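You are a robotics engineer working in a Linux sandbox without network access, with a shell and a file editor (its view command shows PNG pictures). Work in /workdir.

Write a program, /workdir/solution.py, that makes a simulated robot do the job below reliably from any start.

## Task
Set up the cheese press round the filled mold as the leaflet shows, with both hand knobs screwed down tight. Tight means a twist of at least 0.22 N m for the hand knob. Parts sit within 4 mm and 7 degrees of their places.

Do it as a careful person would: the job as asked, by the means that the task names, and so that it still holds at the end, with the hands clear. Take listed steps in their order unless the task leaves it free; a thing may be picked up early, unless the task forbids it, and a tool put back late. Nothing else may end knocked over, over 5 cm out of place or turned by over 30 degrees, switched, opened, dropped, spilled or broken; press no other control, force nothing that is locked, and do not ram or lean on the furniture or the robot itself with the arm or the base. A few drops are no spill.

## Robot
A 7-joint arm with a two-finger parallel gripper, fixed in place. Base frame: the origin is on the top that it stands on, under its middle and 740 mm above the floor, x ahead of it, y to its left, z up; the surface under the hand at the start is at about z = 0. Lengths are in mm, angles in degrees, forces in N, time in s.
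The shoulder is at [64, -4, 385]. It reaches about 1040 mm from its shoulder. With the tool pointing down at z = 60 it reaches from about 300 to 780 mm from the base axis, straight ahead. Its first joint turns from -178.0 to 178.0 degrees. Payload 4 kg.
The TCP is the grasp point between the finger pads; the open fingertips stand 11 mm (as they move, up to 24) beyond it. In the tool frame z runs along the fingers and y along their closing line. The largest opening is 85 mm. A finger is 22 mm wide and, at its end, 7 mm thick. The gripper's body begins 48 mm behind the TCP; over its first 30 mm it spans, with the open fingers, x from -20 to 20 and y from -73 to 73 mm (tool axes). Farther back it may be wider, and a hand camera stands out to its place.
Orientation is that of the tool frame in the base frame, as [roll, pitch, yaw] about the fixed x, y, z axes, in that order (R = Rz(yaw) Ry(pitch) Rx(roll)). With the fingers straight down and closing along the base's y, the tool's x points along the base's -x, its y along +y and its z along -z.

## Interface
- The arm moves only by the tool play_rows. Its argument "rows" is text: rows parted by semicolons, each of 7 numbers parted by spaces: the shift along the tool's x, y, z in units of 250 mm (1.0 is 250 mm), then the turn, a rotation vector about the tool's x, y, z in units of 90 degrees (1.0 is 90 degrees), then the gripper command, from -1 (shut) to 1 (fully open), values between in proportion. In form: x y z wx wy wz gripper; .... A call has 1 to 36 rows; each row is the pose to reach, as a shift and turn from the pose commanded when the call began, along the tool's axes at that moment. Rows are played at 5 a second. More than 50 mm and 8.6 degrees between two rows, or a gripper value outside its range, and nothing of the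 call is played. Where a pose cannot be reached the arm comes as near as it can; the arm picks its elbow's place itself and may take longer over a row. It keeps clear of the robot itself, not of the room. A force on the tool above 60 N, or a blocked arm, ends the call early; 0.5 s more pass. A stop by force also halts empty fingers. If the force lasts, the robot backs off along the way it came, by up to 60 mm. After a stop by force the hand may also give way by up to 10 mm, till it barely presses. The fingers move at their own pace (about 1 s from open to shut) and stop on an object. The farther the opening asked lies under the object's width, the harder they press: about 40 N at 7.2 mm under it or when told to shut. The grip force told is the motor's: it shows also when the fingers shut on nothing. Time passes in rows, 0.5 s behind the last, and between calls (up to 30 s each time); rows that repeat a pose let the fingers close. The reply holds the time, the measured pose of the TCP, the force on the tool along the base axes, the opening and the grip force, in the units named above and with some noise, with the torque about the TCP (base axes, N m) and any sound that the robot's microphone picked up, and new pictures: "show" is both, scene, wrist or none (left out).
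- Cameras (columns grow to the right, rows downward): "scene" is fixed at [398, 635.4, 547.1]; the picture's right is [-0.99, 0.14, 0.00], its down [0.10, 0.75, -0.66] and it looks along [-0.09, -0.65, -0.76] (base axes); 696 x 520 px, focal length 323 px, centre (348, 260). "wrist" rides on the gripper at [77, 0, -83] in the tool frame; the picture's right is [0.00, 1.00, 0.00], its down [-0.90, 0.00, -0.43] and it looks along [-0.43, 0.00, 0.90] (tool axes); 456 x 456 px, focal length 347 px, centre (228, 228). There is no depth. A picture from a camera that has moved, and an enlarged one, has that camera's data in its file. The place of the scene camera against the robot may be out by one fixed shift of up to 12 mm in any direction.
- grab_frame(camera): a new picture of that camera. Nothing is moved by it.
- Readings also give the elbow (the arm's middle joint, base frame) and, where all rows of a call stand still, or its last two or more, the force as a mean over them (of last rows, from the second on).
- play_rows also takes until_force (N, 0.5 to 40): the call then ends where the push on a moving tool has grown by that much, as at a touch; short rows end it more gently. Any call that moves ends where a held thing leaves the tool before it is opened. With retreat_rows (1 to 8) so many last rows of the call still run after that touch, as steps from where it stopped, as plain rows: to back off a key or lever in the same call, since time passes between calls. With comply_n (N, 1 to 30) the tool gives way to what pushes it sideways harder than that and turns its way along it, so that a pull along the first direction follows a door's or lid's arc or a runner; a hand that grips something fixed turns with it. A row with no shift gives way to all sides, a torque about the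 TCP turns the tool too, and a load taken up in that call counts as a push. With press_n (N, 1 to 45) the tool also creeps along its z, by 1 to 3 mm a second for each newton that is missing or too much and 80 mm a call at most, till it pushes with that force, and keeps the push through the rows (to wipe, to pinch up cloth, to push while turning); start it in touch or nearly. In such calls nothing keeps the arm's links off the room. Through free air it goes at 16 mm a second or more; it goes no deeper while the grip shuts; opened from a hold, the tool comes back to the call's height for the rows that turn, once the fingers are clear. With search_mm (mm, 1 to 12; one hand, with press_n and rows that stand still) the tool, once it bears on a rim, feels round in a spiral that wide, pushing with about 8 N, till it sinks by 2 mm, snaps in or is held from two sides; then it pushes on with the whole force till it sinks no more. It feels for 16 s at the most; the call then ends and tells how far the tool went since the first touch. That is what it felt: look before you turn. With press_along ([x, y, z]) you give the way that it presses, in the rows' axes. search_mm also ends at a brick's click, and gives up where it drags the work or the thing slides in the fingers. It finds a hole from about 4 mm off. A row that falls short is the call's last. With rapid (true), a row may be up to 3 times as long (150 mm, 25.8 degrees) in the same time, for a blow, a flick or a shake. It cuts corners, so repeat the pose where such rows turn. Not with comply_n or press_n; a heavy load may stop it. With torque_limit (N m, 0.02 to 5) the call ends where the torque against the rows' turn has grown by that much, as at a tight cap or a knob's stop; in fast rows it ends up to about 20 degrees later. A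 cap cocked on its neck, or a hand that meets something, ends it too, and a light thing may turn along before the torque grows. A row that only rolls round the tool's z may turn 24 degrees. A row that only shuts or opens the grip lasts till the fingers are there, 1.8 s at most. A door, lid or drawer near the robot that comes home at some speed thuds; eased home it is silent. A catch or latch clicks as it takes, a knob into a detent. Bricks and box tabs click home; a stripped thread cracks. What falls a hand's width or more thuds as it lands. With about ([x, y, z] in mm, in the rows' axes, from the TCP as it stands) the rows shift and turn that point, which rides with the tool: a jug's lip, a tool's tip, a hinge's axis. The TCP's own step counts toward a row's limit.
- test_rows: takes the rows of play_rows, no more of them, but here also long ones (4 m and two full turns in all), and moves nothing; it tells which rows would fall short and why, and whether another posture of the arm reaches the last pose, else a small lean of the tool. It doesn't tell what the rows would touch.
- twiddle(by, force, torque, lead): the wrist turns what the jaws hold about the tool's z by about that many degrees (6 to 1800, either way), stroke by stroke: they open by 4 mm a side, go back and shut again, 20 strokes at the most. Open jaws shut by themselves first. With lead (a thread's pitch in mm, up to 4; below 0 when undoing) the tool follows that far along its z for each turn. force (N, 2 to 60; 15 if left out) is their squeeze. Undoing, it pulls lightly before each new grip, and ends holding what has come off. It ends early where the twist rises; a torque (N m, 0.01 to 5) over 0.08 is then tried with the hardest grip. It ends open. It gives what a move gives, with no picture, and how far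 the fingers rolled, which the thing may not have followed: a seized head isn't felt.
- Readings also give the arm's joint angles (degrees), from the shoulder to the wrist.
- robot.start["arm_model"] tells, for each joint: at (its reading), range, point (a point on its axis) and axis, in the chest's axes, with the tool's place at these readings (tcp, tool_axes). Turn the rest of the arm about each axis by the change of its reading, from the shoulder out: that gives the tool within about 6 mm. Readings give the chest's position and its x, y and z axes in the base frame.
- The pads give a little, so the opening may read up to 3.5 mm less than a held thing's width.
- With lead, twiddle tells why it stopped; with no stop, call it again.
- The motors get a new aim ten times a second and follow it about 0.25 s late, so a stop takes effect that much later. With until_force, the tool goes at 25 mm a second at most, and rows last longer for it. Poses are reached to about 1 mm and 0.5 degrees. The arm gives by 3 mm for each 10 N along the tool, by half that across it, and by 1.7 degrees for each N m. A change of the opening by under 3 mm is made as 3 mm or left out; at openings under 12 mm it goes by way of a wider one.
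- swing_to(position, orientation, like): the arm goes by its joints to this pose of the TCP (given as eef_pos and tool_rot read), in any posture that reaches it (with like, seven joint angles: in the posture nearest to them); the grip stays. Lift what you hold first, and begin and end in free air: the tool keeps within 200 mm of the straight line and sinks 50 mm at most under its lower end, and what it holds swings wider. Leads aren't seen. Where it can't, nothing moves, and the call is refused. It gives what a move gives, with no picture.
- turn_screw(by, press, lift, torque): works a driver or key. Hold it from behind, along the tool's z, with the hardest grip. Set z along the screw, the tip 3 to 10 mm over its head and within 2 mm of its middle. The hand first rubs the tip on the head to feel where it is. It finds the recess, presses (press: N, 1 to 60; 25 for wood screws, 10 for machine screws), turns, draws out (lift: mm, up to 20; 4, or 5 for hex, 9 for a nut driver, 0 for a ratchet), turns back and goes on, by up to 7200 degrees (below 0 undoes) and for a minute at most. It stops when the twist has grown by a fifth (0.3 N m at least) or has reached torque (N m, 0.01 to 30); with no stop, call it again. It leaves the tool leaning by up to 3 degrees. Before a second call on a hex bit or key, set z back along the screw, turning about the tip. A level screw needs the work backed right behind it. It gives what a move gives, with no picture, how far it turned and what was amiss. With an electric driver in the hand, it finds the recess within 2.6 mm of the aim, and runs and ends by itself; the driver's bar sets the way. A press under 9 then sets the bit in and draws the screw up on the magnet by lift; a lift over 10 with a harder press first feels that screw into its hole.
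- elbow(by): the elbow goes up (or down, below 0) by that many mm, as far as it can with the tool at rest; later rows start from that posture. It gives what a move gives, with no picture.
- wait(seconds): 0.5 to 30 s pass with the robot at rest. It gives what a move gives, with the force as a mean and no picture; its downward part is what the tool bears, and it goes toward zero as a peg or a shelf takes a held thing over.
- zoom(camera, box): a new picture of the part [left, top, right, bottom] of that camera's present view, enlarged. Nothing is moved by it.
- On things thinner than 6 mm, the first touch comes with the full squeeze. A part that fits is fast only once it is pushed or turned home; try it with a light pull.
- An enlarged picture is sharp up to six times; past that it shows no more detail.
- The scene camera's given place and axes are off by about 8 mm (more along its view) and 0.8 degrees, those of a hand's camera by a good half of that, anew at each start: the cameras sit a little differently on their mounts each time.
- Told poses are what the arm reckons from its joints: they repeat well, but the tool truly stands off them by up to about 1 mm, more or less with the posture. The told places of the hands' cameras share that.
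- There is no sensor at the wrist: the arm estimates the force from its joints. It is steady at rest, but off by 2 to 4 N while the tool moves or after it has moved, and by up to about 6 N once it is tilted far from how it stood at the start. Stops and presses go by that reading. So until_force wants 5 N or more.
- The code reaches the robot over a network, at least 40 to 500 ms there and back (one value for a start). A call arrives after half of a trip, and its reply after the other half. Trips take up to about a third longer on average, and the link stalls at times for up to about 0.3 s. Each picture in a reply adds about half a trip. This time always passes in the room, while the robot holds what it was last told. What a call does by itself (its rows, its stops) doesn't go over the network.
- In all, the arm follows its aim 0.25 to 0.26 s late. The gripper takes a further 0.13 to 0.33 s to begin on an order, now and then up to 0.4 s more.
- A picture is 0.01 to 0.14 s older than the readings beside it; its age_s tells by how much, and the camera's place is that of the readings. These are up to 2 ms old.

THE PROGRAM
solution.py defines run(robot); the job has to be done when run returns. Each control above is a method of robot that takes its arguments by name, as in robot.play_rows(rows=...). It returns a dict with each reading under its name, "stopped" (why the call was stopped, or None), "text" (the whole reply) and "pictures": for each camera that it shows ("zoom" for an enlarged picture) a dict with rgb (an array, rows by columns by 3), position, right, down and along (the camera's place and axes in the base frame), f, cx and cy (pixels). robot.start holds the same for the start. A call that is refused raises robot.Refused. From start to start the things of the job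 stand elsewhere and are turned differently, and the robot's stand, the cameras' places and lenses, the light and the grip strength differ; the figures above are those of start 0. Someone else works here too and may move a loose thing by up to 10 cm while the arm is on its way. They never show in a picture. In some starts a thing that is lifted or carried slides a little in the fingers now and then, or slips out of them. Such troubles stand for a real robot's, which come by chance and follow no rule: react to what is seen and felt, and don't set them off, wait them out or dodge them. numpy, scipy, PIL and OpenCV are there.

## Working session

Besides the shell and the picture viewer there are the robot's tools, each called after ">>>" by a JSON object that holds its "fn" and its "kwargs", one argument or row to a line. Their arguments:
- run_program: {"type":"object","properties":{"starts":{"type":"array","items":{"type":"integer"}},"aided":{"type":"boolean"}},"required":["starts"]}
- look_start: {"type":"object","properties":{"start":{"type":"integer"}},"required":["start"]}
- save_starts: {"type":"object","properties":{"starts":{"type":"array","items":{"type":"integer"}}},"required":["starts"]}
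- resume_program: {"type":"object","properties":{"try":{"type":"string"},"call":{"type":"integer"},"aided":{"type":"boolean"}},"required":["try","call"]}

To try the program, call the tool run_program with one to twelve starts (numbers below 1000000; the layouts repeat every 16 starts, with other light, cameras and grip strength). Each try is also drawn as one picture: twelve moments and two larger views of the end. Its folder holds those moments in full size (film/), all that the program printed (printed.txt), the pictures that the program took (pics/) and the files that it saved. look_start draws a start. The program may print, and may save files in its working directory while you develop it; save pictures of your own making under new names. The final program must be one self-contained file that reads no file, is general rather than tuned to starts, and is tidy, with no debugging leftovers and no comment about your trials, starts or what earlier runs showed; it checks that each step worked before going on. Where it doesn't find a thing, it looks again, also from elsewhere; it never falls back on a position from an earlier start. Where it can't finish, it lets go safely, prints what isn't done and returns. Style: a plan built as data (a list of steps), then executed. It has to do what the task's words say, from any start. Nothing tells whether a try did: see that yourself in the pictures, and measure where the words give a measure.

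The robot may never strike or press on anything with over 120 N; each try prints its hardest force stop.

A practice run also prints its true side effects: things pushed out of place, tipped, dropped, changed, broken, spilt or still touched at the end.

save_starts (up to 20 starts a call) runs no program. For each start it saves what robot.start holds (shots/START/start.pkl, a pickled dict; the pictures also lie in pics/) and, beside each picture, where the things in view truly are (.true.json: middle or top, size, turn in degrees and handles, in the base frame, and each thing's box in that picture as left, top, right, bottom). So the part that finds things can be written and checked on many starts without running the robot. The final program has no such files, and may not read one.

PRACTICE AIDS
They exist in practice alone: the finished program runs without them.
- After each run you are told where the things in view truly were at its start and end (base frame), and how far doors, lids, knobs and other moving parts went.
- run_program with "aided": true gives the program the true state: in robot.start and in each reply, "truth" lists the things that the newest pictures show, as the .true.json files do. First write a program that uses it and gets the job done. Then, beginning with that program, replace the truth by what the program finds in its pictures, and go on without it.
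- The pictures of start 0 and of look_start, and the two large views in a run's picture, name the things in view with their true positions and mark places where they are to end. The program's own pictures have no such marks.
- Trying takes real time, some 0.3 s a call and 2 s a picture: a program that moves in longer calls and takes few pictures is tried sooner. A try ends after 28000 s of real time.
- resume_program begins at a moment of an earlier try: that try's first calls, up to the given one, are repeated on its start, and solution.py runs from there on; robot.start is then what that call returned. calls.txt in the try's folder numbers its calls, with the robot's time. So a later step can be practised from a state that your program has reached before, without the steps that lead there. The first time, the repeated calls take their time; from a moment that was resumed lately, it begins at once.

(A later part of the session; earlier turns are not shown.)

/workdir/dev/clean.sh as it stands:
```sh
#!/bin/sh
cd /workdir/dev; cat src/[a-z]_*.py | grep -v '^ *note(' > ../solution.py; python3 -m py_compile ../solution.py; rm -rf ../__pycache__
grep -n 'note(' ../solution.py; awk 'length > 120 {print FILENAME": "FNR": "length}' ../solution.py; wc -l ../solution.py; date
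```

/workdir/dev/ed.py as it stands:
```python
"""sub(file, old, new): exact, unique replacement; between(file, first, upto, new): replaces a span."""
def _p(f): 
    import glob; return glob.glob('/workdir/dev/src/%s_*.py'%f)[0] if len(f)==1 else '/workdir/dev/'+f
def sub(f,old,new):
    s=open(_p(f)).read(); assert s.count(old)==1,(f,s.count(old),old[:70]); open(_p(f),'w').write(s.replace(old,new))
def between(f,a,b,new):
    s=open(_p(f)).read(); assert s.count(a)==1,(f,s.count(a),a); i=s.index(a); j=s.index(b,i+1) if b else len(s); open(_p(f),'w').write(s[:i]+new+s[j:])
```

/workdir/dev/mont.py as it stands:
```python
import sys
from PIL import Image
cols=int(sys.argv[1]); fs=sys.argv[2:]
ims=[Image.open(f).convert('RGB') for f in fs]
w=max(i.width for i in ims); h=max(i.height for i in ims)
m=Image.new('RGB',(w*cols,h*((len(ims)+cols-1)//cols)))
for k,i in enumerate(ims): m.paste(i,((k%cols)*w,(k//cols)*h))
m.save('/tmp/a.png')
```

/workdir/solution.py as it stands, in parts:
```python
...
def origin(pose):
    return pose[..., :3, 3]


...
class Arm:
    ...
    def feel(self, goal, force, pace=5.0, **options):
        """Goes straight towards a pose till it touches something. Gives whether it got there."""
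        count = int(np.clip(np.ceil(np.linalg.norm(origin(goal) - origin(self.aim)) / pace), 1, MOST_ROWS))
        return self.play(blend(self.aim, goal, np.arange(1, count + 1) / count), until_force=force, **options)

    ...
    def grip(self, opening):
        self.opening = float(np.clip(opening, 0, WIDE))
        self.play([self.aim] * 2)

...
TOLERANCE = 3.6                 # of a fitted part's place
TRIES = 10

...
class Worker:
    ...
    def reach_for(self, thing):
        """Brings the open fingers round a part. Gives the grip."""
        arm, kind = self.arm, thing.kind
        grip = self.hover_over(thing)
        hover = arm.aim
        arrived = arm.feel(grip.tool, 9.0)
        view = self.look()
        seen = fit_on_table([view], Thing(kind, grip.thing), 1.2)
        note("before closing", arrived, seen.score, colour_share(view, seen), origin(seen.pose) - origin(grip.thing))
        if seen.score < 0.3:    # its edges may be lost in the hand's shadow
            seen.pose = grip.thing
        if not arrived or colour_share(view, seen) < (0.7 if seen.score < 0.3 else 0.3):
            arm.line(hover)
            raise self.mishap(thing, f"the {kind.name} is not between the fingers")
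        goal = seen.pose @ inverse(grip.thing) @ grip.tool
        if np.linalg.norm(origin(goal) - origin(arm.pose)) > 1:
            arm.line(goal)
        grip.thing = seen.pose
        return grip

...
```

```bash
cd /workdir/runs/028_start128 && grep -n -E "^(32[2-8]|37[2-8]|38[6-9]|39[0-6])[ :]" calls.log | cut -c1-420; head -3 calls.log | cut -c1-300; cat /workdir/dev/src/d_arm.py
```

```text
322:322 play_rows {'rows': 15} 595.5 [216.2, 343.0, 127.5] [-179.5, -11.8, 49.1] [0.8, -0.8, 0.6] [0.15, -0.01, -0.02] 55.9 0.0 [71.2, 33.8, 4.1, 131.2, 16.0, 3.9, -34.7] []
323:323 grab_frame {'camera': 'wrist'} None None None None None None None None ['taken']
324:324 play_rows {'rows': 2} 597.0 [216.4, 343.2, 127.8] [-179.5, -11.8, 49.1] [0.8, -0.8, 0.5] [0.15, -0.01, 0.0] 55.9 0.0 [71.2, 33.8, 4.1, 131.2, 16.0, 4.0, -34.7] []
325:325 play_rows {'rows': 14, 'until_force': 9.0} 601.0 [227.0, 354.7, 63.2] [179.7, -12.7, 48.9] [-1.4, -0.4, 1.6] [0.03, -0.37, -0.05] 55.9 0.1 [74.7, 45.9, 9.0, 129.7, 14.4, -7.3, -34.8] ["stopped in row 14: the force on the tool changed by as much as was asked; the commanded pose now lies on the row's line, as far along as the tool got"]
326:326 grab_frame {'camera': 'wrist'} None None None None None None None None ['taken']
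327:327 play_rows {'rows': 6} 603.0 [215.8, 342.8, 126.9] [-179.4, -11.4, 48.7] [0.9, -0.7, -1.9] [0.18, 0.08, -0.07] 55.9 0.1 [70.8, 33.9, 3.7, 130.9, 14.9, 4.4, -33.9] []
328:328 wait {'seconds': 1.0} 604.6 [215.8, 342.9, 126.7] [-179.4, -11.4, 48.7] [0.9, -0.7, -1.9] [0.18, 0.07, -0.08] 55.9 0.1 [70.8, 34.0, 3.7, 130.9, 14.9, 4.4, -33.9] ['mean force: [0.91, -0.73, -1.88]']
372:372 play_rows {'rows': 15} 675.3 [216.7, 343.9, 127.4] [-179.7, -12.0, 48.9] [0.3, -0.8, 1.3] [0.12, -0.07, -0.1] 55.9 0.1 [70.8, 33.9, 3.3, 131.1, 26.6, 4.1, -45.7] []
373:373 grab_frame {'camera': 'wrist'} None None None None None None None None ['taken']
374:374 play_rows {'rows': 2} 676.9 [216.9, 344.1, 127.6] [-179.7, -12.0, 48.9] [0.3, -0.8, 1.3] [0.12, -0.06, -0.1] 55.9 0.0 [70.8, 33.9, 3.3, 131.1, 26.6, 4.1, -45.7] []
375:375 play_rows {'rows': 14, 'until_force': 9.0} 680.6 [225.4, 355.2, 63.3] [-179.9, -12.4, 48.7] [1.0, -1.2, 0.3] [0.34, 0.08, -0.06] 55.9 0.0 [75.5, 45.8, 10.2, 129.6, 24.8, -7.3, -45.3] ["stopped in row 14: the force on the tool changed by as much as was asked; the commanded pose now lies on the row's line, as far along as the tool got"]
376:376 grab_frame {'camera': 'wrist'} None None None None None None None None ['taken']
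377:377 play_rows {'rows': 6} 682.6 [217.3, 342.9, 127.9] [-179.6, -11.4, 48.7] [0.5, -0.4, 0.0] [0.05, -0.01, -0.09] 55.9 0.0 [69.3, 33.7, 2.0, 130.7, 25.4, 5.1, -44.2] []
378:378 wait {'seconds': 1.0} 684.3 [217.3, 342.9, 127.8] [-179.6, -11.4, 49.2] [0.6, 0.1, -0.3] [0.0, 0.07, -0.15] 55.9 0.0 [69.1, 33.8, 1.8, 130.7, 25.6, 5.1, -43.8] ['mean force: [0.52, 0.05, -0.24]']
386:386 play_rows {'rows': 17} 702.3 [216.9, 344.0, 127.8] [-179.7, -11.6, 48.8] [0.4, -1.1, 1.5] [0.27, -0.05, 0.06] 55.9 0.0 [69.7, 33.8, 1.9, 130.7, 29.8, 5.1, -48.8] []
387:387 grab_frame {'camera': 'wrist'} None None None None None None None None ['taken']
388:388 play_rows {'rows': 2} 703.8 [216.8, 343.8, 127.5] [-179.8, -11.6, 48.7] [0.0, -1.1, 1.6] [0.28, -0.08, 0.01] 55.9 0.0 [69.8, 33.9, 2.1, 130.7, 29.8, 5.0, -48.9] []
389:389 play_rows {'rows': 14, 'until_force': 9.0} 707.2 [227.1, 356.6, 63.6] [-179.5, -13.0, 48.5] [1.2, -3.0, 9.4] [0.53, -0.35, -0.05] 55.9 0.1 [76.0, 46.0, 11.3, 129.9, 27.8, -8.8, -48.3] []
390:390 grab_frame {'camera': 'wrist'} None None None None None None None None ['taken']
391:391 play_rows {'rows': 2} 708.5 [226.7, 355.6, 63.4] [-179.7, -12.6, 48.6] [1.6, -3.3, 16.2] [0.57, -0.69, -0.24] 55.9 0.1 [75.7, 45.9, 10.9, 129.7, 28.0, -8.1, -48.4] []
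392:392 play_rows {'rows': 2} 710.1 [225.5, 355.6, 63.5] [-179.8, -12.5, 48.7] [1.9, -3.4, 17.2] [0.93, -0.8, -0.34] 35.9 33.8 [75.9, 45.9, 10.9, 129.7, 27.9, -7.9, -48.4] ['mean force: [2.0, -3.53, 18.04]']
393:393 play_rows {'rows': 6} 711.9 [223.7, 353.3, 80.2] [-179.7, -10.7, 49.1] [0.5, -0.1, -2.2] [0.11, 0.06, 0.01] 35.9 33.7 [71.5, 42.5, 5.6, 128.6, 29.2, -1.4, -47.8] []
394:394 wait {'seconds': 1.0} 713.5 [223.7, 353.2, 80.1] [-179.7, -10.7, 49.1] [0.5, -0.1, -2.2] [0.12, 0.05, 0.0] 35.9 33.6 [71.5, 42.5, 5.6, 128.6, 29.2, -1.4, -47.8] ['mean force: [0.45, -0.1, -2.18]']
395:395 test_rows {'rows': 14} None None None None None None None None ['every row is in reach']
396:396 play_rows {'rows': 24} 719.2 [12.9, 389.6, 71.1] [179.9, -12.7, 89.9] [0.4, -0.6, -0.1] [-0.02, 0.04, -0.01] 35.9 34.0 [106.1, 44.5, 10.7, 130.3, 38.0, -8.7, -47.6] []
1 grab_frame {'camera': 'scene'} None None None None None None None None ['taken']
2 test_rows {'rows': 17} None None None None None None None None ['every row is in reach']
3 play_rows {'rows': 24} 6.5 [386.0, 389.8, 378.4] [-179.8, -15.1, 45.0] [0.5, -0.9, 0.8] [0.06, 0.06, -0.06] 85.3 0.0 [70.9, 19.1, 27.7, 92.4, -10.6, 55.8, 4.2] []
# ---------------------------------------------------------------- the arm

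WIDE = 85.0                     # the largest opening
FINGER_HALF_WIDTH = 11.0
MOST_ROWS, ROW_TURN = 36, 7.5
MOST_SWIVEL = 135.0             # of the camera's side away from straight out
PLATE = (vec(10.0, 40.0, 87.0), vec(106.0, 172.0, 15.0))    # the stand: middle, half sizes
POSTS = ((0.0, 0.0, 80.0, 0.0, 80.0), (60.0, 0.0, 50.0, 100.0, 430.0),
         (-55.0, 172.0, 30.0, 100.0, 1200.0))               # x, y, radius, bottom, top


def fingertip(opening):
    """How far the fingertips stand beyond the TCP."""
    return np.interp(opening, [0, 20, 40, 60, 72, 85], [24.0, 24.2, 22.6, 18.9, 15.8, 11.0])


def hand_balls(opening):
    """Balls (x, y, z, radius) in the tool frame that fill the gripper, camera and wrist."""
    half, tip = opening / 2, fingertip(opening)
    finger = [(x, half + 3.5, tip - 3.5, 3.5) for x in (-7.5, 0, 7.5)]
    finger += [(x, half + 7, tip - z, 7) for x in (-5, 5) for z in (12, 22, 32)]
    finger += [(x, y, z, 14) for x in (-7, 7) for y, z in
               ((half + 14, tip - 48), (half / 2 + 37, tip - 70), (half / 4 + 49, tip - 92))]
    finger += [(0, 20, -70, 22), (55, 25, -175, 25)]
    body = [(0, 0, z, 44) for z in (-112, -140, -170, -205, -240, -275, -310)]
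    body += [(80, 0, -101, 25), (50, 0, -118, 13), (-42, 0, -97, 25)]
    return np.concatenate([finger, np.array(finger) * [1, -1, 1, 1], body])


def cover_hand(view, opening, margin):
    """Leaves the fingers and their links out of a picture of the hand camera."""
    half, tip = opening / 2, fingertip(opening)
    finger = np.concatenate([corners([-11, 11], [half, half + 7], [tip]),
                             corners([-11, 11], [half, half + 14], [tip - 7, tip - 40])])
    links = np.concatenate([corners([-19, 19], [half, half + 30], [tip - 36]),
                            corners([-20, 20], [0, 73], [-50, -70])])
    for side in ([1, 1, 1], [1, -1, 1]):
        view.cover(apply(view.tool, finger * side), margin)
        view.cover_dark(apply(view.tool, links * side), margin)


def thing_balls(kind):
    """Balls in a thing's frame that mark its outer edges."""
    if kind.half_length:
        points = corners(np.linspace(-1, 1, 13) * (kind.half_length - 9), [-9, 9], [9])
        return np.column_stack([points, np.full(len(points), 9.0)])
    ring = spokes(int(8 + kind.radius / 2.5)) * (kind.radius - 5)
    points = np.concatenate([ring + [0, 0, z] for z in (5, kind.body[1] - 5)])
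    return np.column_stack([points, np.full(len(points), 5.0)])


def moved_balls(pose, balls):
    points = apply(pose, balls[:, :3])
    return np.concatenate([points, np.broadcast_to(balls[:, 3:], points.shape[:-1] + (1,))], -1)


class Arm:
    """Moves the robot and keeps its latest readings."""

    def __init__(self, robot):
        self.robot = robot
        self.opening = WIDE
        self.read(robot.start)
        self.aim = self.pose    # the pose last commanded
        model = robot.start["arm_model"]
        joints = np.array(model["point"]) + robot.start["chest position"]
        self.shoulder = vec(*joints[0, :2], joints[1, 2])
        self.upper_arm, self.forearm = np.linalg.norm(joints[[3, 5]] - joints[[1, 3]], axis=1)
        self.hand_length = np.linalg.norm(np.subtract(model["tcp"], model["point"][5]))
        self.told_mount = inverse(self.pose) @ camera_pose(robot.start["pictures"]["wrist"])

    def read(self, reply):
        self.pose = shift(reply["eef_pos"])
        self.pose[:3, :3] = Rotation.from_euler("xyz", reply["tool_rot"], degrees=True).as_matrix()
        self.width = reply["gripper_width"]
        self.joints = reply["joint angles"]
        self.elbow = np.array(reply["elbow"])
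        self.force = np.array(reply["contact_force"])
        return reply

    def elbow_and_wrist(self, poses):
        wrist = origin(poses) - self.hand_length * poses[..., :3, 2]
        distance = np.linalg.norm(wrist - self.shoulder, axis=-1, keepdims=True)
        out = unit(wrist - self.shoulder)
        along = (self.upper_arm ** 2 - self.forearm ** 2 + distance ** 2) / (2 * distance)
        rise = np.sqrt(np.maximum(self.upper_arm ** 2 - along ** 2, 0))
        return self.shoulder + along * out + rise * unit(UP - out * out[..., 2:]), wrist

    def reaches(self, poses, spare=0.0):
        """Whether the arm gets to poses with its elbow up, with some millimetres to spare."""
        elbow, wrist = self.elbow_and_wrist(poses)
        out = wrist - self.shoulder
        distance = np.linalg.norm(out, axis=-1)
        return ((distance > 252 + spare) & (distance < self.upper_arm + self.forearm - 2 - spare)
                & (np.hypot(out[..., 0], out[..., 1]) > 140) & (np.abs(bearing(out)) < 115)
                & (angle_between(wrist - elbow, poses[..., :3, 2]) < 112))

    def forearm_balls(self, poses):
        elbow, wrist = self.elbow_and_wrist(poses)
        points = wrist[..., None, :] + np.linspace(0.1, 0.9, 9)[:, None] * (elbow - wrist)[..., None, :]
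        return np.concatenate([points, np.full(points.shape[:-1] + (1,), 42.0)], -1)

    def polar(self, pose):
        """Radius, bearing, height, swivel and the lean's two parts: routes are straight in these."""
        out = origin(pose) - self.shoulder
        upright = righting(-pose[:3, 2])
        swivel = wrap(bearing((upright @ pose)[:3, 0]) - bearing(out))
        lean = turn(vec(z=-bearing(out)))[:3, :3] @ -rotation_vector(upright)
        return np.array([np.hypot(*out[:2]), bearing(out), pose[2, 3], swivel, *lean[:2]])

    def polar_now(self):
        """As polar, with the swivel counted the way that the last joint is wound."""
        now = self.polar(self.aim)
        wound = self.joints[6] + self.joints[4] * np.cos(np.radians(self.joints[5]))
        now[3] = wound + wrap(now[3] - wound)
        return now

    def from_polar(self, p):
        return (shift(self.shoulder * [1, 1, 0]) @ turn(vec(z=p[..., 1])) @ shift(vec(p[..., 0], 0, p[..., 2]))
                @ turn(vec(p[..., 4], p[..., 5])) @ stance(p[..., 3]))

    def rows(self, poses):
        steps = inverse(self.aim) @ np.asarray(poses)
        turns = rotation_vector(steps)
        for before, now in zip(turns, turns[1:]):
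            if np.linalg.norm(now - before) > 180:
                now -= 360 * unit(now)
        grip = np.full((len(steps), 1), 2 * self.opening / WIDE - 1)
        numbers = np.hstack([origin(steps) / 250, turns / 90, grip])
        return "; ".join(" ".join(f"{n:.5f}" for n in row) for row in numbers)

    def can_follow(self, poses):
        picks = np.unique(np.linspace(0, len(poses) - 1, MOST_ROWS).round().astype(int))
        return "every row is in reach" in self.robot.test_rows(rows=self.rows(poses[picks]))["text"]

    def call(self, name, **arguments):
        """A control that ends at a pose of its own choosing."""
        reply = self.read(getattr(self.robot, name)(**arguments))
        self.aim = self.pose
        return reply

    def play(self, poses, **options):
        """One call. Gives whether it got to its last pose."""
        before = self.aim
        reply = self.call("play_rows", rows=self.rows(poses), **options)
        miss = np.linalg.norm(origin(self.pose) - origin(poses[-1]))
        if not reply["stopped"] and miss < 1.5:
            far = np.linalg.norm(origin(before) - origin(poses[-1])) > 20
            self.aim = blend(poses[-1], self.pose, 0.2 * far)
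        return not reply["stopped"] and miss < 6

    def follow(self, poses, pace):
        """Goes through closely spaced poses, at most pace mm a row, easing in, out and round corners."""
        while len(poses):
            rows, poses = paced(np.concatenate([[self.aim], poses]), pace)
            if not self.play(rows):
                return False
        return True

    def line(self, goal, pace=30.0):
        return self.follow(goal[None], pace)

    def arrive(self, goal):
        """As line, and takes out the sideways error that the joints' friction leaves."""
        self.line(goal)
        for _ in range(2):
            error = (origin(goal) - origin(self.pose)) * [1, 1, 0]
            if np.linalg.norm(error) > 0.45:
                self.line(shift(0.7 * error - 0.5 * UP) @ self.aim)

    def feel(self, goal, force, pace=5.0, **options):
        """Goes straight towards a pose till it touches something. Gives whether it got there."""
        count = int(np.clip(np.ceil(np.linalg.norm(origin(goal) - origin(self.aim)) / pace), 1, MOST_ROWS))
        return self.play(blend(self.aim, goal, np.arange(1, count + 1) / count), until_force=force, **options)

    def raised(self, height):
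        return shift(height * UP) @ self.aim

    def backed(self, distance):
        return self.aim @ shift([0, 0, -distance])

    def grip(self, opening):
        self.opening = float(np.clip(opening, 0, WIDE))
        self.play([self.aim] * 2)

    def raise_elbow(self):
        """Brings the elbow back up where it has swung out to one side."""
        for least in (8, 70, 70):
            gap = self.elbow_and_wrist(self.pose)[0] - self.elbow
            if np.linalg.norm(gap) > 80 and gap[2] > least:
                self.call("elbow", by=float(gap[2]))
                note("elbow raised", gap, self.elbow_and_wrist(self.pose)[0] - self.elbow, self.joints)

    def wound_up(self):
        """Whether the shoulder or the wrist has turned over, or is about to."""
        twist, _, roll, bend = self.joints[2:6]
        return abs(twist) > 125 or abs(roll) > (45 if bend < -25 else 100)

    def swing(self, pose):
        """Goes to a pose by the joints, with the elbow up and the wrist bent inwards. Gives whether it did."""
        angles = Rotation.from_matrix(pose[:3, :3]).as_euler("xyz", degrees=True)
        like = [float(bearing(origin(pose) - self.shoulder)), 15, 0, 95, 0, 50, 0]
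        try:
            self.call("swing_to", position=origin(pose).tolist(), orientation=angles.tolist(), like=like)
        except self.robot.Refused:
            return False
        return not self.wound_up()

    def swivel_to(self, swivel):
        """Rolls the hand about its own axis till the camera is on a given side."""
        rolls = np.linspace(0, self.polar_now()[3] - swivel, 40)[1:]
        if abs(rolls[-1]) > 20:
            self.follow(self.aim @ turn(vec(z=rolls)), 30.0)


def blend(first, second, shares):
    """Poses on the straight way between two poses."""
    step = inverse(first) @ second
    shares = np.asarray(shares)[..., None]
    turns = rotation_vector(step)
    return first @ shift(shares * origin(step)) @ turn(shares * turns)


def paced(poses, pace):
    """One call's rows along a way, and the poses of the way that are left after them."""
    steps = inverse(poses[:-1]) @ poses[1:]
    moves = np.diff(origin(poses), axis=0)
    lengths = np.linalg.norm(moves, axis=1)
    effort = np.maximum(lengths / pace, np.linalg.norm(rotation_vector(steps), axis=1) / ROW_TURN) + 1e-6
    bends = angle_between(moves[:-1], moves[1:]) * (np.minimum(lengths[:-1], lengths[1:]) > 1)
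    ends = np.concatenate([[0], np.cumsum(np.column_stack([effort, np.append(bends / 75, 0)]))])
    total = min(ends[-1], MOST_ROWS - 4)
    count = int(np.ceil(total)) + (2 if total > 0.5 else 0)
    speeds = np.minimum(1, 0.4 * np.minimum(np.arange(count) + 1, count - np.arange(count)))
    marks = np.interp(np.cumsum(speeds) / speeds.sum() * total, ends, np.arange(len(ends)) // 2
                      + np.arange(len(ends)) % 2)
    index = np.minimum(marks.astype(int), len(steps) - 1)
    rows = blend(poses[index], poses[index + 1], marks - index)
    return np.concatenate([rows, rows[-1:]]), poses[index[-1] + 1:] if total < ends[-1] else poses[:0]
```

```bash
cd /workdir/runs/028_start128 && python3 /workdir/dev/mont.py 3 v080.jpg v081.jpg v082.jpg v097.jpg v098.jpg v102.jpg
```

```text
(no output)
```

View /tmp/a.png

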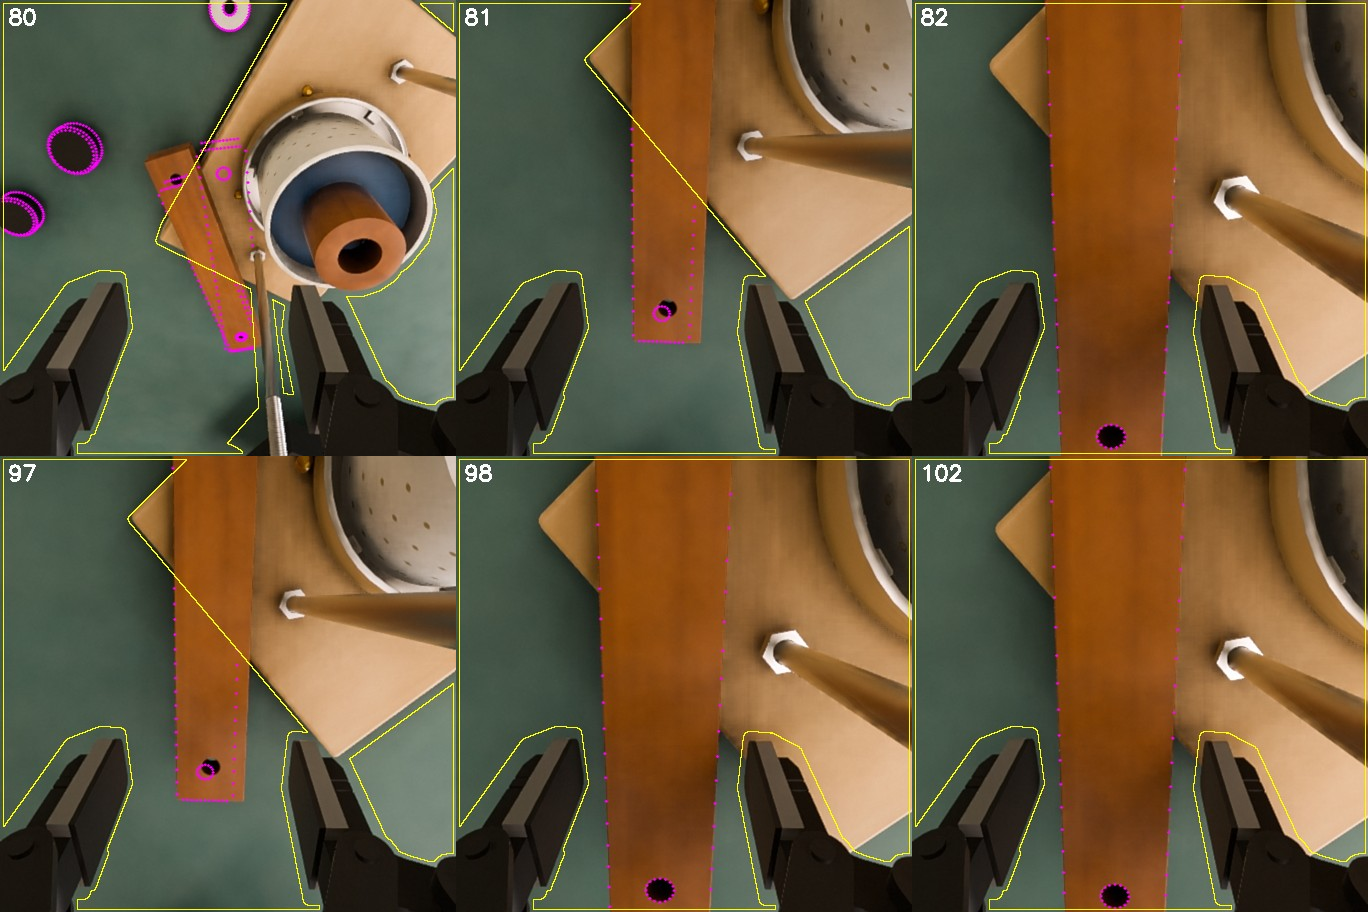

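```bash
cd /workdir/dev && python3 - <<'E'
from ed import *
sub('f','''        arrived = arm.feel(grip.tool, 9.0)
''','''        arrived = arm.feel(grip.tool, 9.0) or np.linalg.norm(origin(arm.pose) - origin(grip.tool)) < 2.5
''')
sub('f','TRIES = 10','TRIES = 12')
E
sh clean.sh; sed -n 1,330p ../solution.py
```

```text
1898 ../solution.py
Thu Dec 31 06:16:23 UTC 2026
"""Sets up the cheese press round the filled mold and screws both hand knobs tight.

The hand camera is calibrated on the press, the table is surveyed, and the steps of
PLAN are carried out in the leaflet's order. Lengths are in mm and angles in degrees;
a pose is a 4 x 4 matrix in the robot's base frame.
"""
from contextlib import suppress
from dataclasses import dataclass

import cv2
import numpy as np
from scipy.spatial.transform import Rotation


class Setback(Exception):
    """Something went otherwise than meant; the step may be tried again."""


# ---------------------------------------------------------------- poses

UP = np.array([0.0, 0.0, 1.0])


def unit(v):
    return v / np.maximum(np.linalg.norm(v, axis=-1, keepdims=True), 1e-9)


def wrap(angle):
    return (angle + 180.0) % 360.0 - 180.0


def vec(x=0.0, y=0.0, z=0.0):
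    return np.stack(np.broadcast_arrays(x, y, z), -1).astype(float)


def shift(offset):
    offset = np.asarray(offset, float)
    pose = np.tile(np.eye(4), offset.shape[:-1] + (1, 1))
    pose[..., :3, 3] = offset
    return pose


def turn(rotation_vector):
    v = np.asarray(rotation_vector, float)
    pose = shift(np.zeros(v.shape))
    matrices = Rotation.from_rotvec(v.reshape(-1, 3), degrees=True).as_matrix()
    pose[..., :3, :3] = matrices.reshape(v.shape + (3,))
    return pose


def nudge(six):
    return shift(six[:3]) @ turn(six[3:])


def inverse(pose):
    return np.linalg.inv(pose)


def origin(pose):
    return pose[..., :3, 3]


def apply(pose, points):
    return points @ np.swapaxes(pose[..., :3, :3], -1, -2) + origin(pose)[..., None, :]


def rotation_vector(pose):
    return Rotation.from_matrix(pose[..., :3, :3]).as_rotvec(degrees=True)


def bearing(v):
    return np.degrees(np.arctan2(v[..., 1], v[..., 0]))


def angle_between(a, b):
    return np.degrees(np.arccos(np.clip((unit(a) * unit(b)).sum(-1), -1.0, 1.0)))


def righting(axis):
    """The least turn that sets an axis upright."""
    return turn(unit(np.cross(axis, UP)) * angle_between(axis, UP))


def grid(*ranges):
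    return [g.ravel() for g in np.meshgrid(*ranges, indexing="ij")]


def span(half, step):
    return np.arange(-round(half / step), round(half / step) + 1) * float(step)


def corners(xs, ys, zs):
    return vec(*grid(xs, ys, zs))


FINGERS_DOWN = turn([180.0, 0.0, 0.0])


def stance(heading, lean=0.0):
    """Fingers down, the camera on the side of heading, the wrist leant towards it."""
    return turn(vec(z=heading)) @ turn(vec(y=lean)) @ FINGERS_DOWN


# ---------------------------------------------------------------- the things

@dataclass(frozen=True)
class Kind:
    """A thing's shape in its own frame: z up, the origin under its middle."""
    name: str
    colour: str
    height: float
    radius: float               # of a round body; half the width of a long one
    body: tuple                 # the heights between which the main body lies
    half_length: float = 0.0    # of a long body
    circles: tuple = ()         # further edges, on its top or its foot: (x, z, radius)
    grip_width: float = 0.0
    grip_floor: float = 0.0     # the fingertips stay above this height
    grip_offset: float = 0.0    # from the axis to the wall, for things held by their wall
    hollow: float = 0.0         # the height of the floor inside its wall
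    tilts: tuple = ()           # in which it may lie after a fall; without 180, its ends are alike


ROD_OFFSET, ROD_RADIUS, ROD_TOP, BOARD_TOP = 90.0, 4.0, 217.0, 32.0

BOARD = Kind("press base", "wood", BOARD_TOP, 85.0, (9.4, 30.6), half_length=125.0)
PAN = Kind("whey pan", "steel", 20.0, 62.3, (0.0, 20.0),
           grip_width=3.8, grip_floor=5.5, grip_offset=60.5, hollow=2.0)
MOLD = Kind("filled mold", "cream", 78.0, 50.2, (0.0, 78.0), circles=((0, 78.0, 47.0),),
            grip_width=4.5, grip_floor=57.0, grip_offset=48.2, hollow=50.0)
FOLLOWER = Kind("follower", "blue", 38.0, 45.0, (0.0, 12.0), circles=((0, 38.0, 9.0),),
                grip_width=22.0, grip_floor=14.5)
PUSHER = Kind("pusher block", "brown", 46.0, 24.0, (0.0, 46.0), circles=((0, 46.0, 11.8), (0, 0.0, 11.8)),
              grip_width=48.0, grip_floor=20.0, tilts=(90,))
BAR = Kind("pressure bar", "brown", 18.0, 18.0, (0.0, 18.0), half_length=110.0,
           circles=((-ROD_OFFSET, 18.0, 5.0), (ROD_OFFSET, 18.0, 5.0)),
           grip_width=36.0, grip_floor=2.5)
SPRING = Kind("spring", "green", 34.0, 8.5, (0.0, 34.0), grip_width=17.0, grip_floor=12.0, tilts=(90,))
COLLAR = Kind("thrust collar", "white", 11.0, 14.0, (0.0, 11.0), circles=((0, 11.0, 4.5), (0, 0.0, 4.5)),
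              grip_width=28.0, grip_floor=2.0, tilts=(90,))
KNOB = Kind("hand knob", "black", 23.0, 19.9, (8.5, 21.0), circles=((0, 23.0, 17.9), (0, 0.0, 4.7)),
            grip_width=39.5, grip_floor=6.0, tilts=(39, 90, 180))
HUB = Kind("knob's hub", "black", KNOB.body[0], 9.5, (0.0, KNOB.body[0]))

LEAFLET_WIDTH, LEAFLET_DEPTH, LEAFLET_HEIGHT, LEAFLET_LEAN = 420.0, 195.0, 266.0, 27.0


@dataclass(eq=False)
class Thing:
    kind: Kind
    pose: np.ndarray
    score: float = 0.0

    @property
    def middle(self):
        return apply(self.pose, vec(z=[self.kind.height / 2]))[0]

    @property
    def tilt(self):
        """The nearest of the tilts in which it can rest."""
        now = angle_between(self.pose[:3, 2], UP)
        return min((0, *self.kind.tilts), key=lambda tilt: abs(tilt - now))

    @property
    def bottom(self):
        return apply(self.pose, hull_points(self.kind))[:, 2].min()

    @property
    def standing(self):
        """Whether it stands upright on the table."""
        return angle_between(self.pose[:3, 2], UP) < 0.1 and self.bottom < 5

    @property
    def heading(self):
        return bearing(self.pose[:3, 1]) - 90


@dataclass
class Edges:
    """Sample points on a shape's edges, as seen from one eye point."""
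    points: np.ndarray
    tangents: np.ndarray
    seen: np.ndarray
    outer: np.ndarray           # on the silhouette


def join(pieces):
    columns = [[p[0], np.broadcast_to(p[1], p[0].shape),
                np.broadcast_to(p[2], len(p[0])), np.broadcast_to(p[3], len(p[0]))]
               for p in pieces]
    return Edges(*(np.concatenate(column) for column in zip(*columns)))


def spokes(count):
    angles = np.arange(count) * 2 * np.pi / count
    return vec(np.cos(angles), np.sin(angles))


def circle_edge(eye, x, z, radius):
    out = spokes(16 if radius < 8 else 32)
    return out * radius + [x, 0, z], np.cross(UP, out), (eye[2] > z) == (z > 0), False


def flank_edges(eye, x, radius, low, high):
    """The two lines along which an upright cylinder's side turns out of sight."""
    distance = np.hypot(eye[0] - x, eye[1])
    angles, heights = grid(np.array([-1, 1]) * np.arccos(min(radius / distance, 1.0))
                           + np.arctan2(eye[1], eye[0] - x), np.linspace(low, high, 10)[1:-1])
    points = vec(x + radius * np.cos(angles), radius * np.sin(angles), heights)
    return points, UP, distance - radius > 0.15 * abs(eye[2] - high)


def drum_edges(kind, eye):
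    low, high = kind.body
    out = spokes(48)
    side = out @ eye > kind.radius
    pieces = [(out * kind.radius + [0, 0, z], np.cross(UP, out), side | cap, side != cap)
              for z, cap in ((low, eye[2] < low), (high, eye[2] > high))]
    return pieces + [flank_edges(eye, 0.0, kind.radius, low, high) + (True,)]


def knob_edges(kind, eye):
    """The body's edges, and the hub's where the body doesn't hide them."""
    pieces, low = drum_edges(kind, eye), kind.body[0]
    for points, tangents, seen, outer in drum_edges(HUB, eye):
        crossing = points + (eye - points) * (low - points[:, 2:]) / (eye[2] - points[:, 2:] + 1e-9)
        beside = np.hypot(crossing[:, 0], crossing[:, 1]) > kind.radius
        pieces.append((points, tangents, seen & (beside | (eye[2] < low)), outer & beside))
    return pieces


def bead_edges(kind, eye):
    """The outer side of a rolled rim."""
    out, thickness = spokes(72), kind.radius - kind.grip_offset
    core, along = out * kind.grip_offset + [0, 0, kind.height - thickness], np.cross(UP, out)
    return [(core + thickness * unit(np.cross(along, eye - core)), along, True, True)]


def box_edges(kind, eye):
    low, high = kind.body
    pieces = []
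    for out in spokes(4):
        along = np.cross(UP, out)
        depth, length = (np.abs(v[:2]) @ [kind.half_length, kind.radius] for v in (out, along))
        line = out * depth + np.linspace(4 - length, length - 4, 8 + int(length / 6))[:, None] * along
        side = out @ eye > depth
        for z, cap in ((low, eye[2] < low), (high, eye[2] > high)):
            pieces.append((line + [0, 0, z], along, side | cap, side != cap))
    return pieces


def outline(kind):
    """The function that gives a thing's edges for an eye point in the thing's frame."""
    def edges(eye):
        body = {BAR: box_edges, BOARD: box_edges, PAN: bead_edges, KNOB: knob_edges}.get(kind, drum_edges)
        return join(body(kind, eye) + [circle_edge(eye, *circle) for circle in kind.circles])
    return edges


def press_outline(bare_from):
    """The board's silhouette and the rods' ends, which are bare above the given heights."""
    def edges(eye):
        pieces = [(p, t, seen & outer, outer) for p, t, seen, outer in box_edges(BOARD, eye)]
        for x, low in bare_from.items():
            low = min(max(low, ROD_TOP - 32), ROD_TOP - 4)
            pieces.append(circle_edge(eye, x, ROD_TOP, 3.0))
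            pieces.append(flank_edges(eye, x, ROD_RADIUS, low, ROD_TOP - 3) + (False,))
        return join(pieces)
    return edges


def mismatch(first, second):
    """How far apart two poses of a thing put its corners."""
    points = hull_points(first.kind)
    return np.linalg.norm(apply(first.pose, points) - apply(second.pose, points), axis=1).max()


def hull_points(kind):
    """Points whose convex hull holds the thing."""
    if kind.half_length:
        return corners([-kind.half_length, kind.half_length], [-kind.radius, kind.radius],
                       [0, kind.height])
    ring = spokes(16) * kind.radius
    foot = spokes(16) * HUB.radius if kind is KNOB else ring
    top = ring * (0.25 if kind is FOLLOWER else 1.0)
    return np.concatenate([foot, ring + kind.body[0] * UP, ring + kind.body[1] * UP, top + kind.height * UP])


def rest_headings(kind, tilt):
    """Enough headings to tell all ways apart in which a thing lies in a tilt, and their spacing."""
    step = 6.0 if kind.half_length else 15.0 if tilt % 180 else 360.0
    return np.arange(0, 360 if kind is KNOB else 180, step), step % 360


def resting(kind, place, heading=0.0, tilt=0.0):
    """The pose of a thing on the table with its middle over a place, tilted towards a heading."""
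    pose = turn(vec(y=tilt)) @ shift(-kind.height / 2 * UP)
    lowest = apply(pose, hull_points(kind))[..., 2].min(-1)
    return shift(vec(place[..., 0], place[..., 1], -lowest)) @ turn(vec(z=heading)) @ pose


# ---------------------------------------------------------------- seeing

# Ranges of log(red / green), log(blue / green) and log(green), each less the table's.
COLOURS = {
    "table": ((-0.16, 0.11), (-0.11, 0.11), (-1.35, 9.0)),
    "wood": ((0.24, 0.80), (-0.7, 0.03), (-0.6, 9.0)),
    "steel": ((0.11, 0.52), (-0.22, 0.22), (-0.9, 9.0)),
    "cream": ((0.12, 0.46), (-0.38, 0.2), (-0.1, 9.0)),
    "white": ((0.10, 0.40), (-0.1, 0.2), (-0.15, 9.0)),
    "black": ((0.10, 0.55), (-0.25, 0.25), (-9.0, -0.15)),
    "dark": ((-0.10, 0.55), (-0.30, 0.30), (-9.0, -1.25)),
    "blue": ((-9.0, 0.10), (0.17, 9.0), (-9.0, 9.0)),
    "green": ((-9.0, 0.05), (-9.0, -0.15), (-9.0, 9.0)),
    "olive": ((-9.0, 0.33), (-9.0, -0.65), (-9.0, 9.0)),
    "brown": ((0.40, 9.0), (-9.0, 0.0), (-9.0, 0.3)),
}


def camera_pose(picture):
    pose = shift(picture["position"])
    axes = np.stack([picture["right"], picture["down"], picture["along"]], 1)
    pose[:3, :3] = Rotation.from_matrix(axes).as_matrix()
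    return pose


def sample(image, pixels, outside=0.0):
    flat = np.asarray(pixels, np.float32).reshape(-1, pixels.shape[-2], 2)
    values = cv2.remap(image, flat, None, cv2.INTER_LINEAR, borderValue=outside)
    return values.reshape(pixels.shape[:-1] + image.shape[2:])
```

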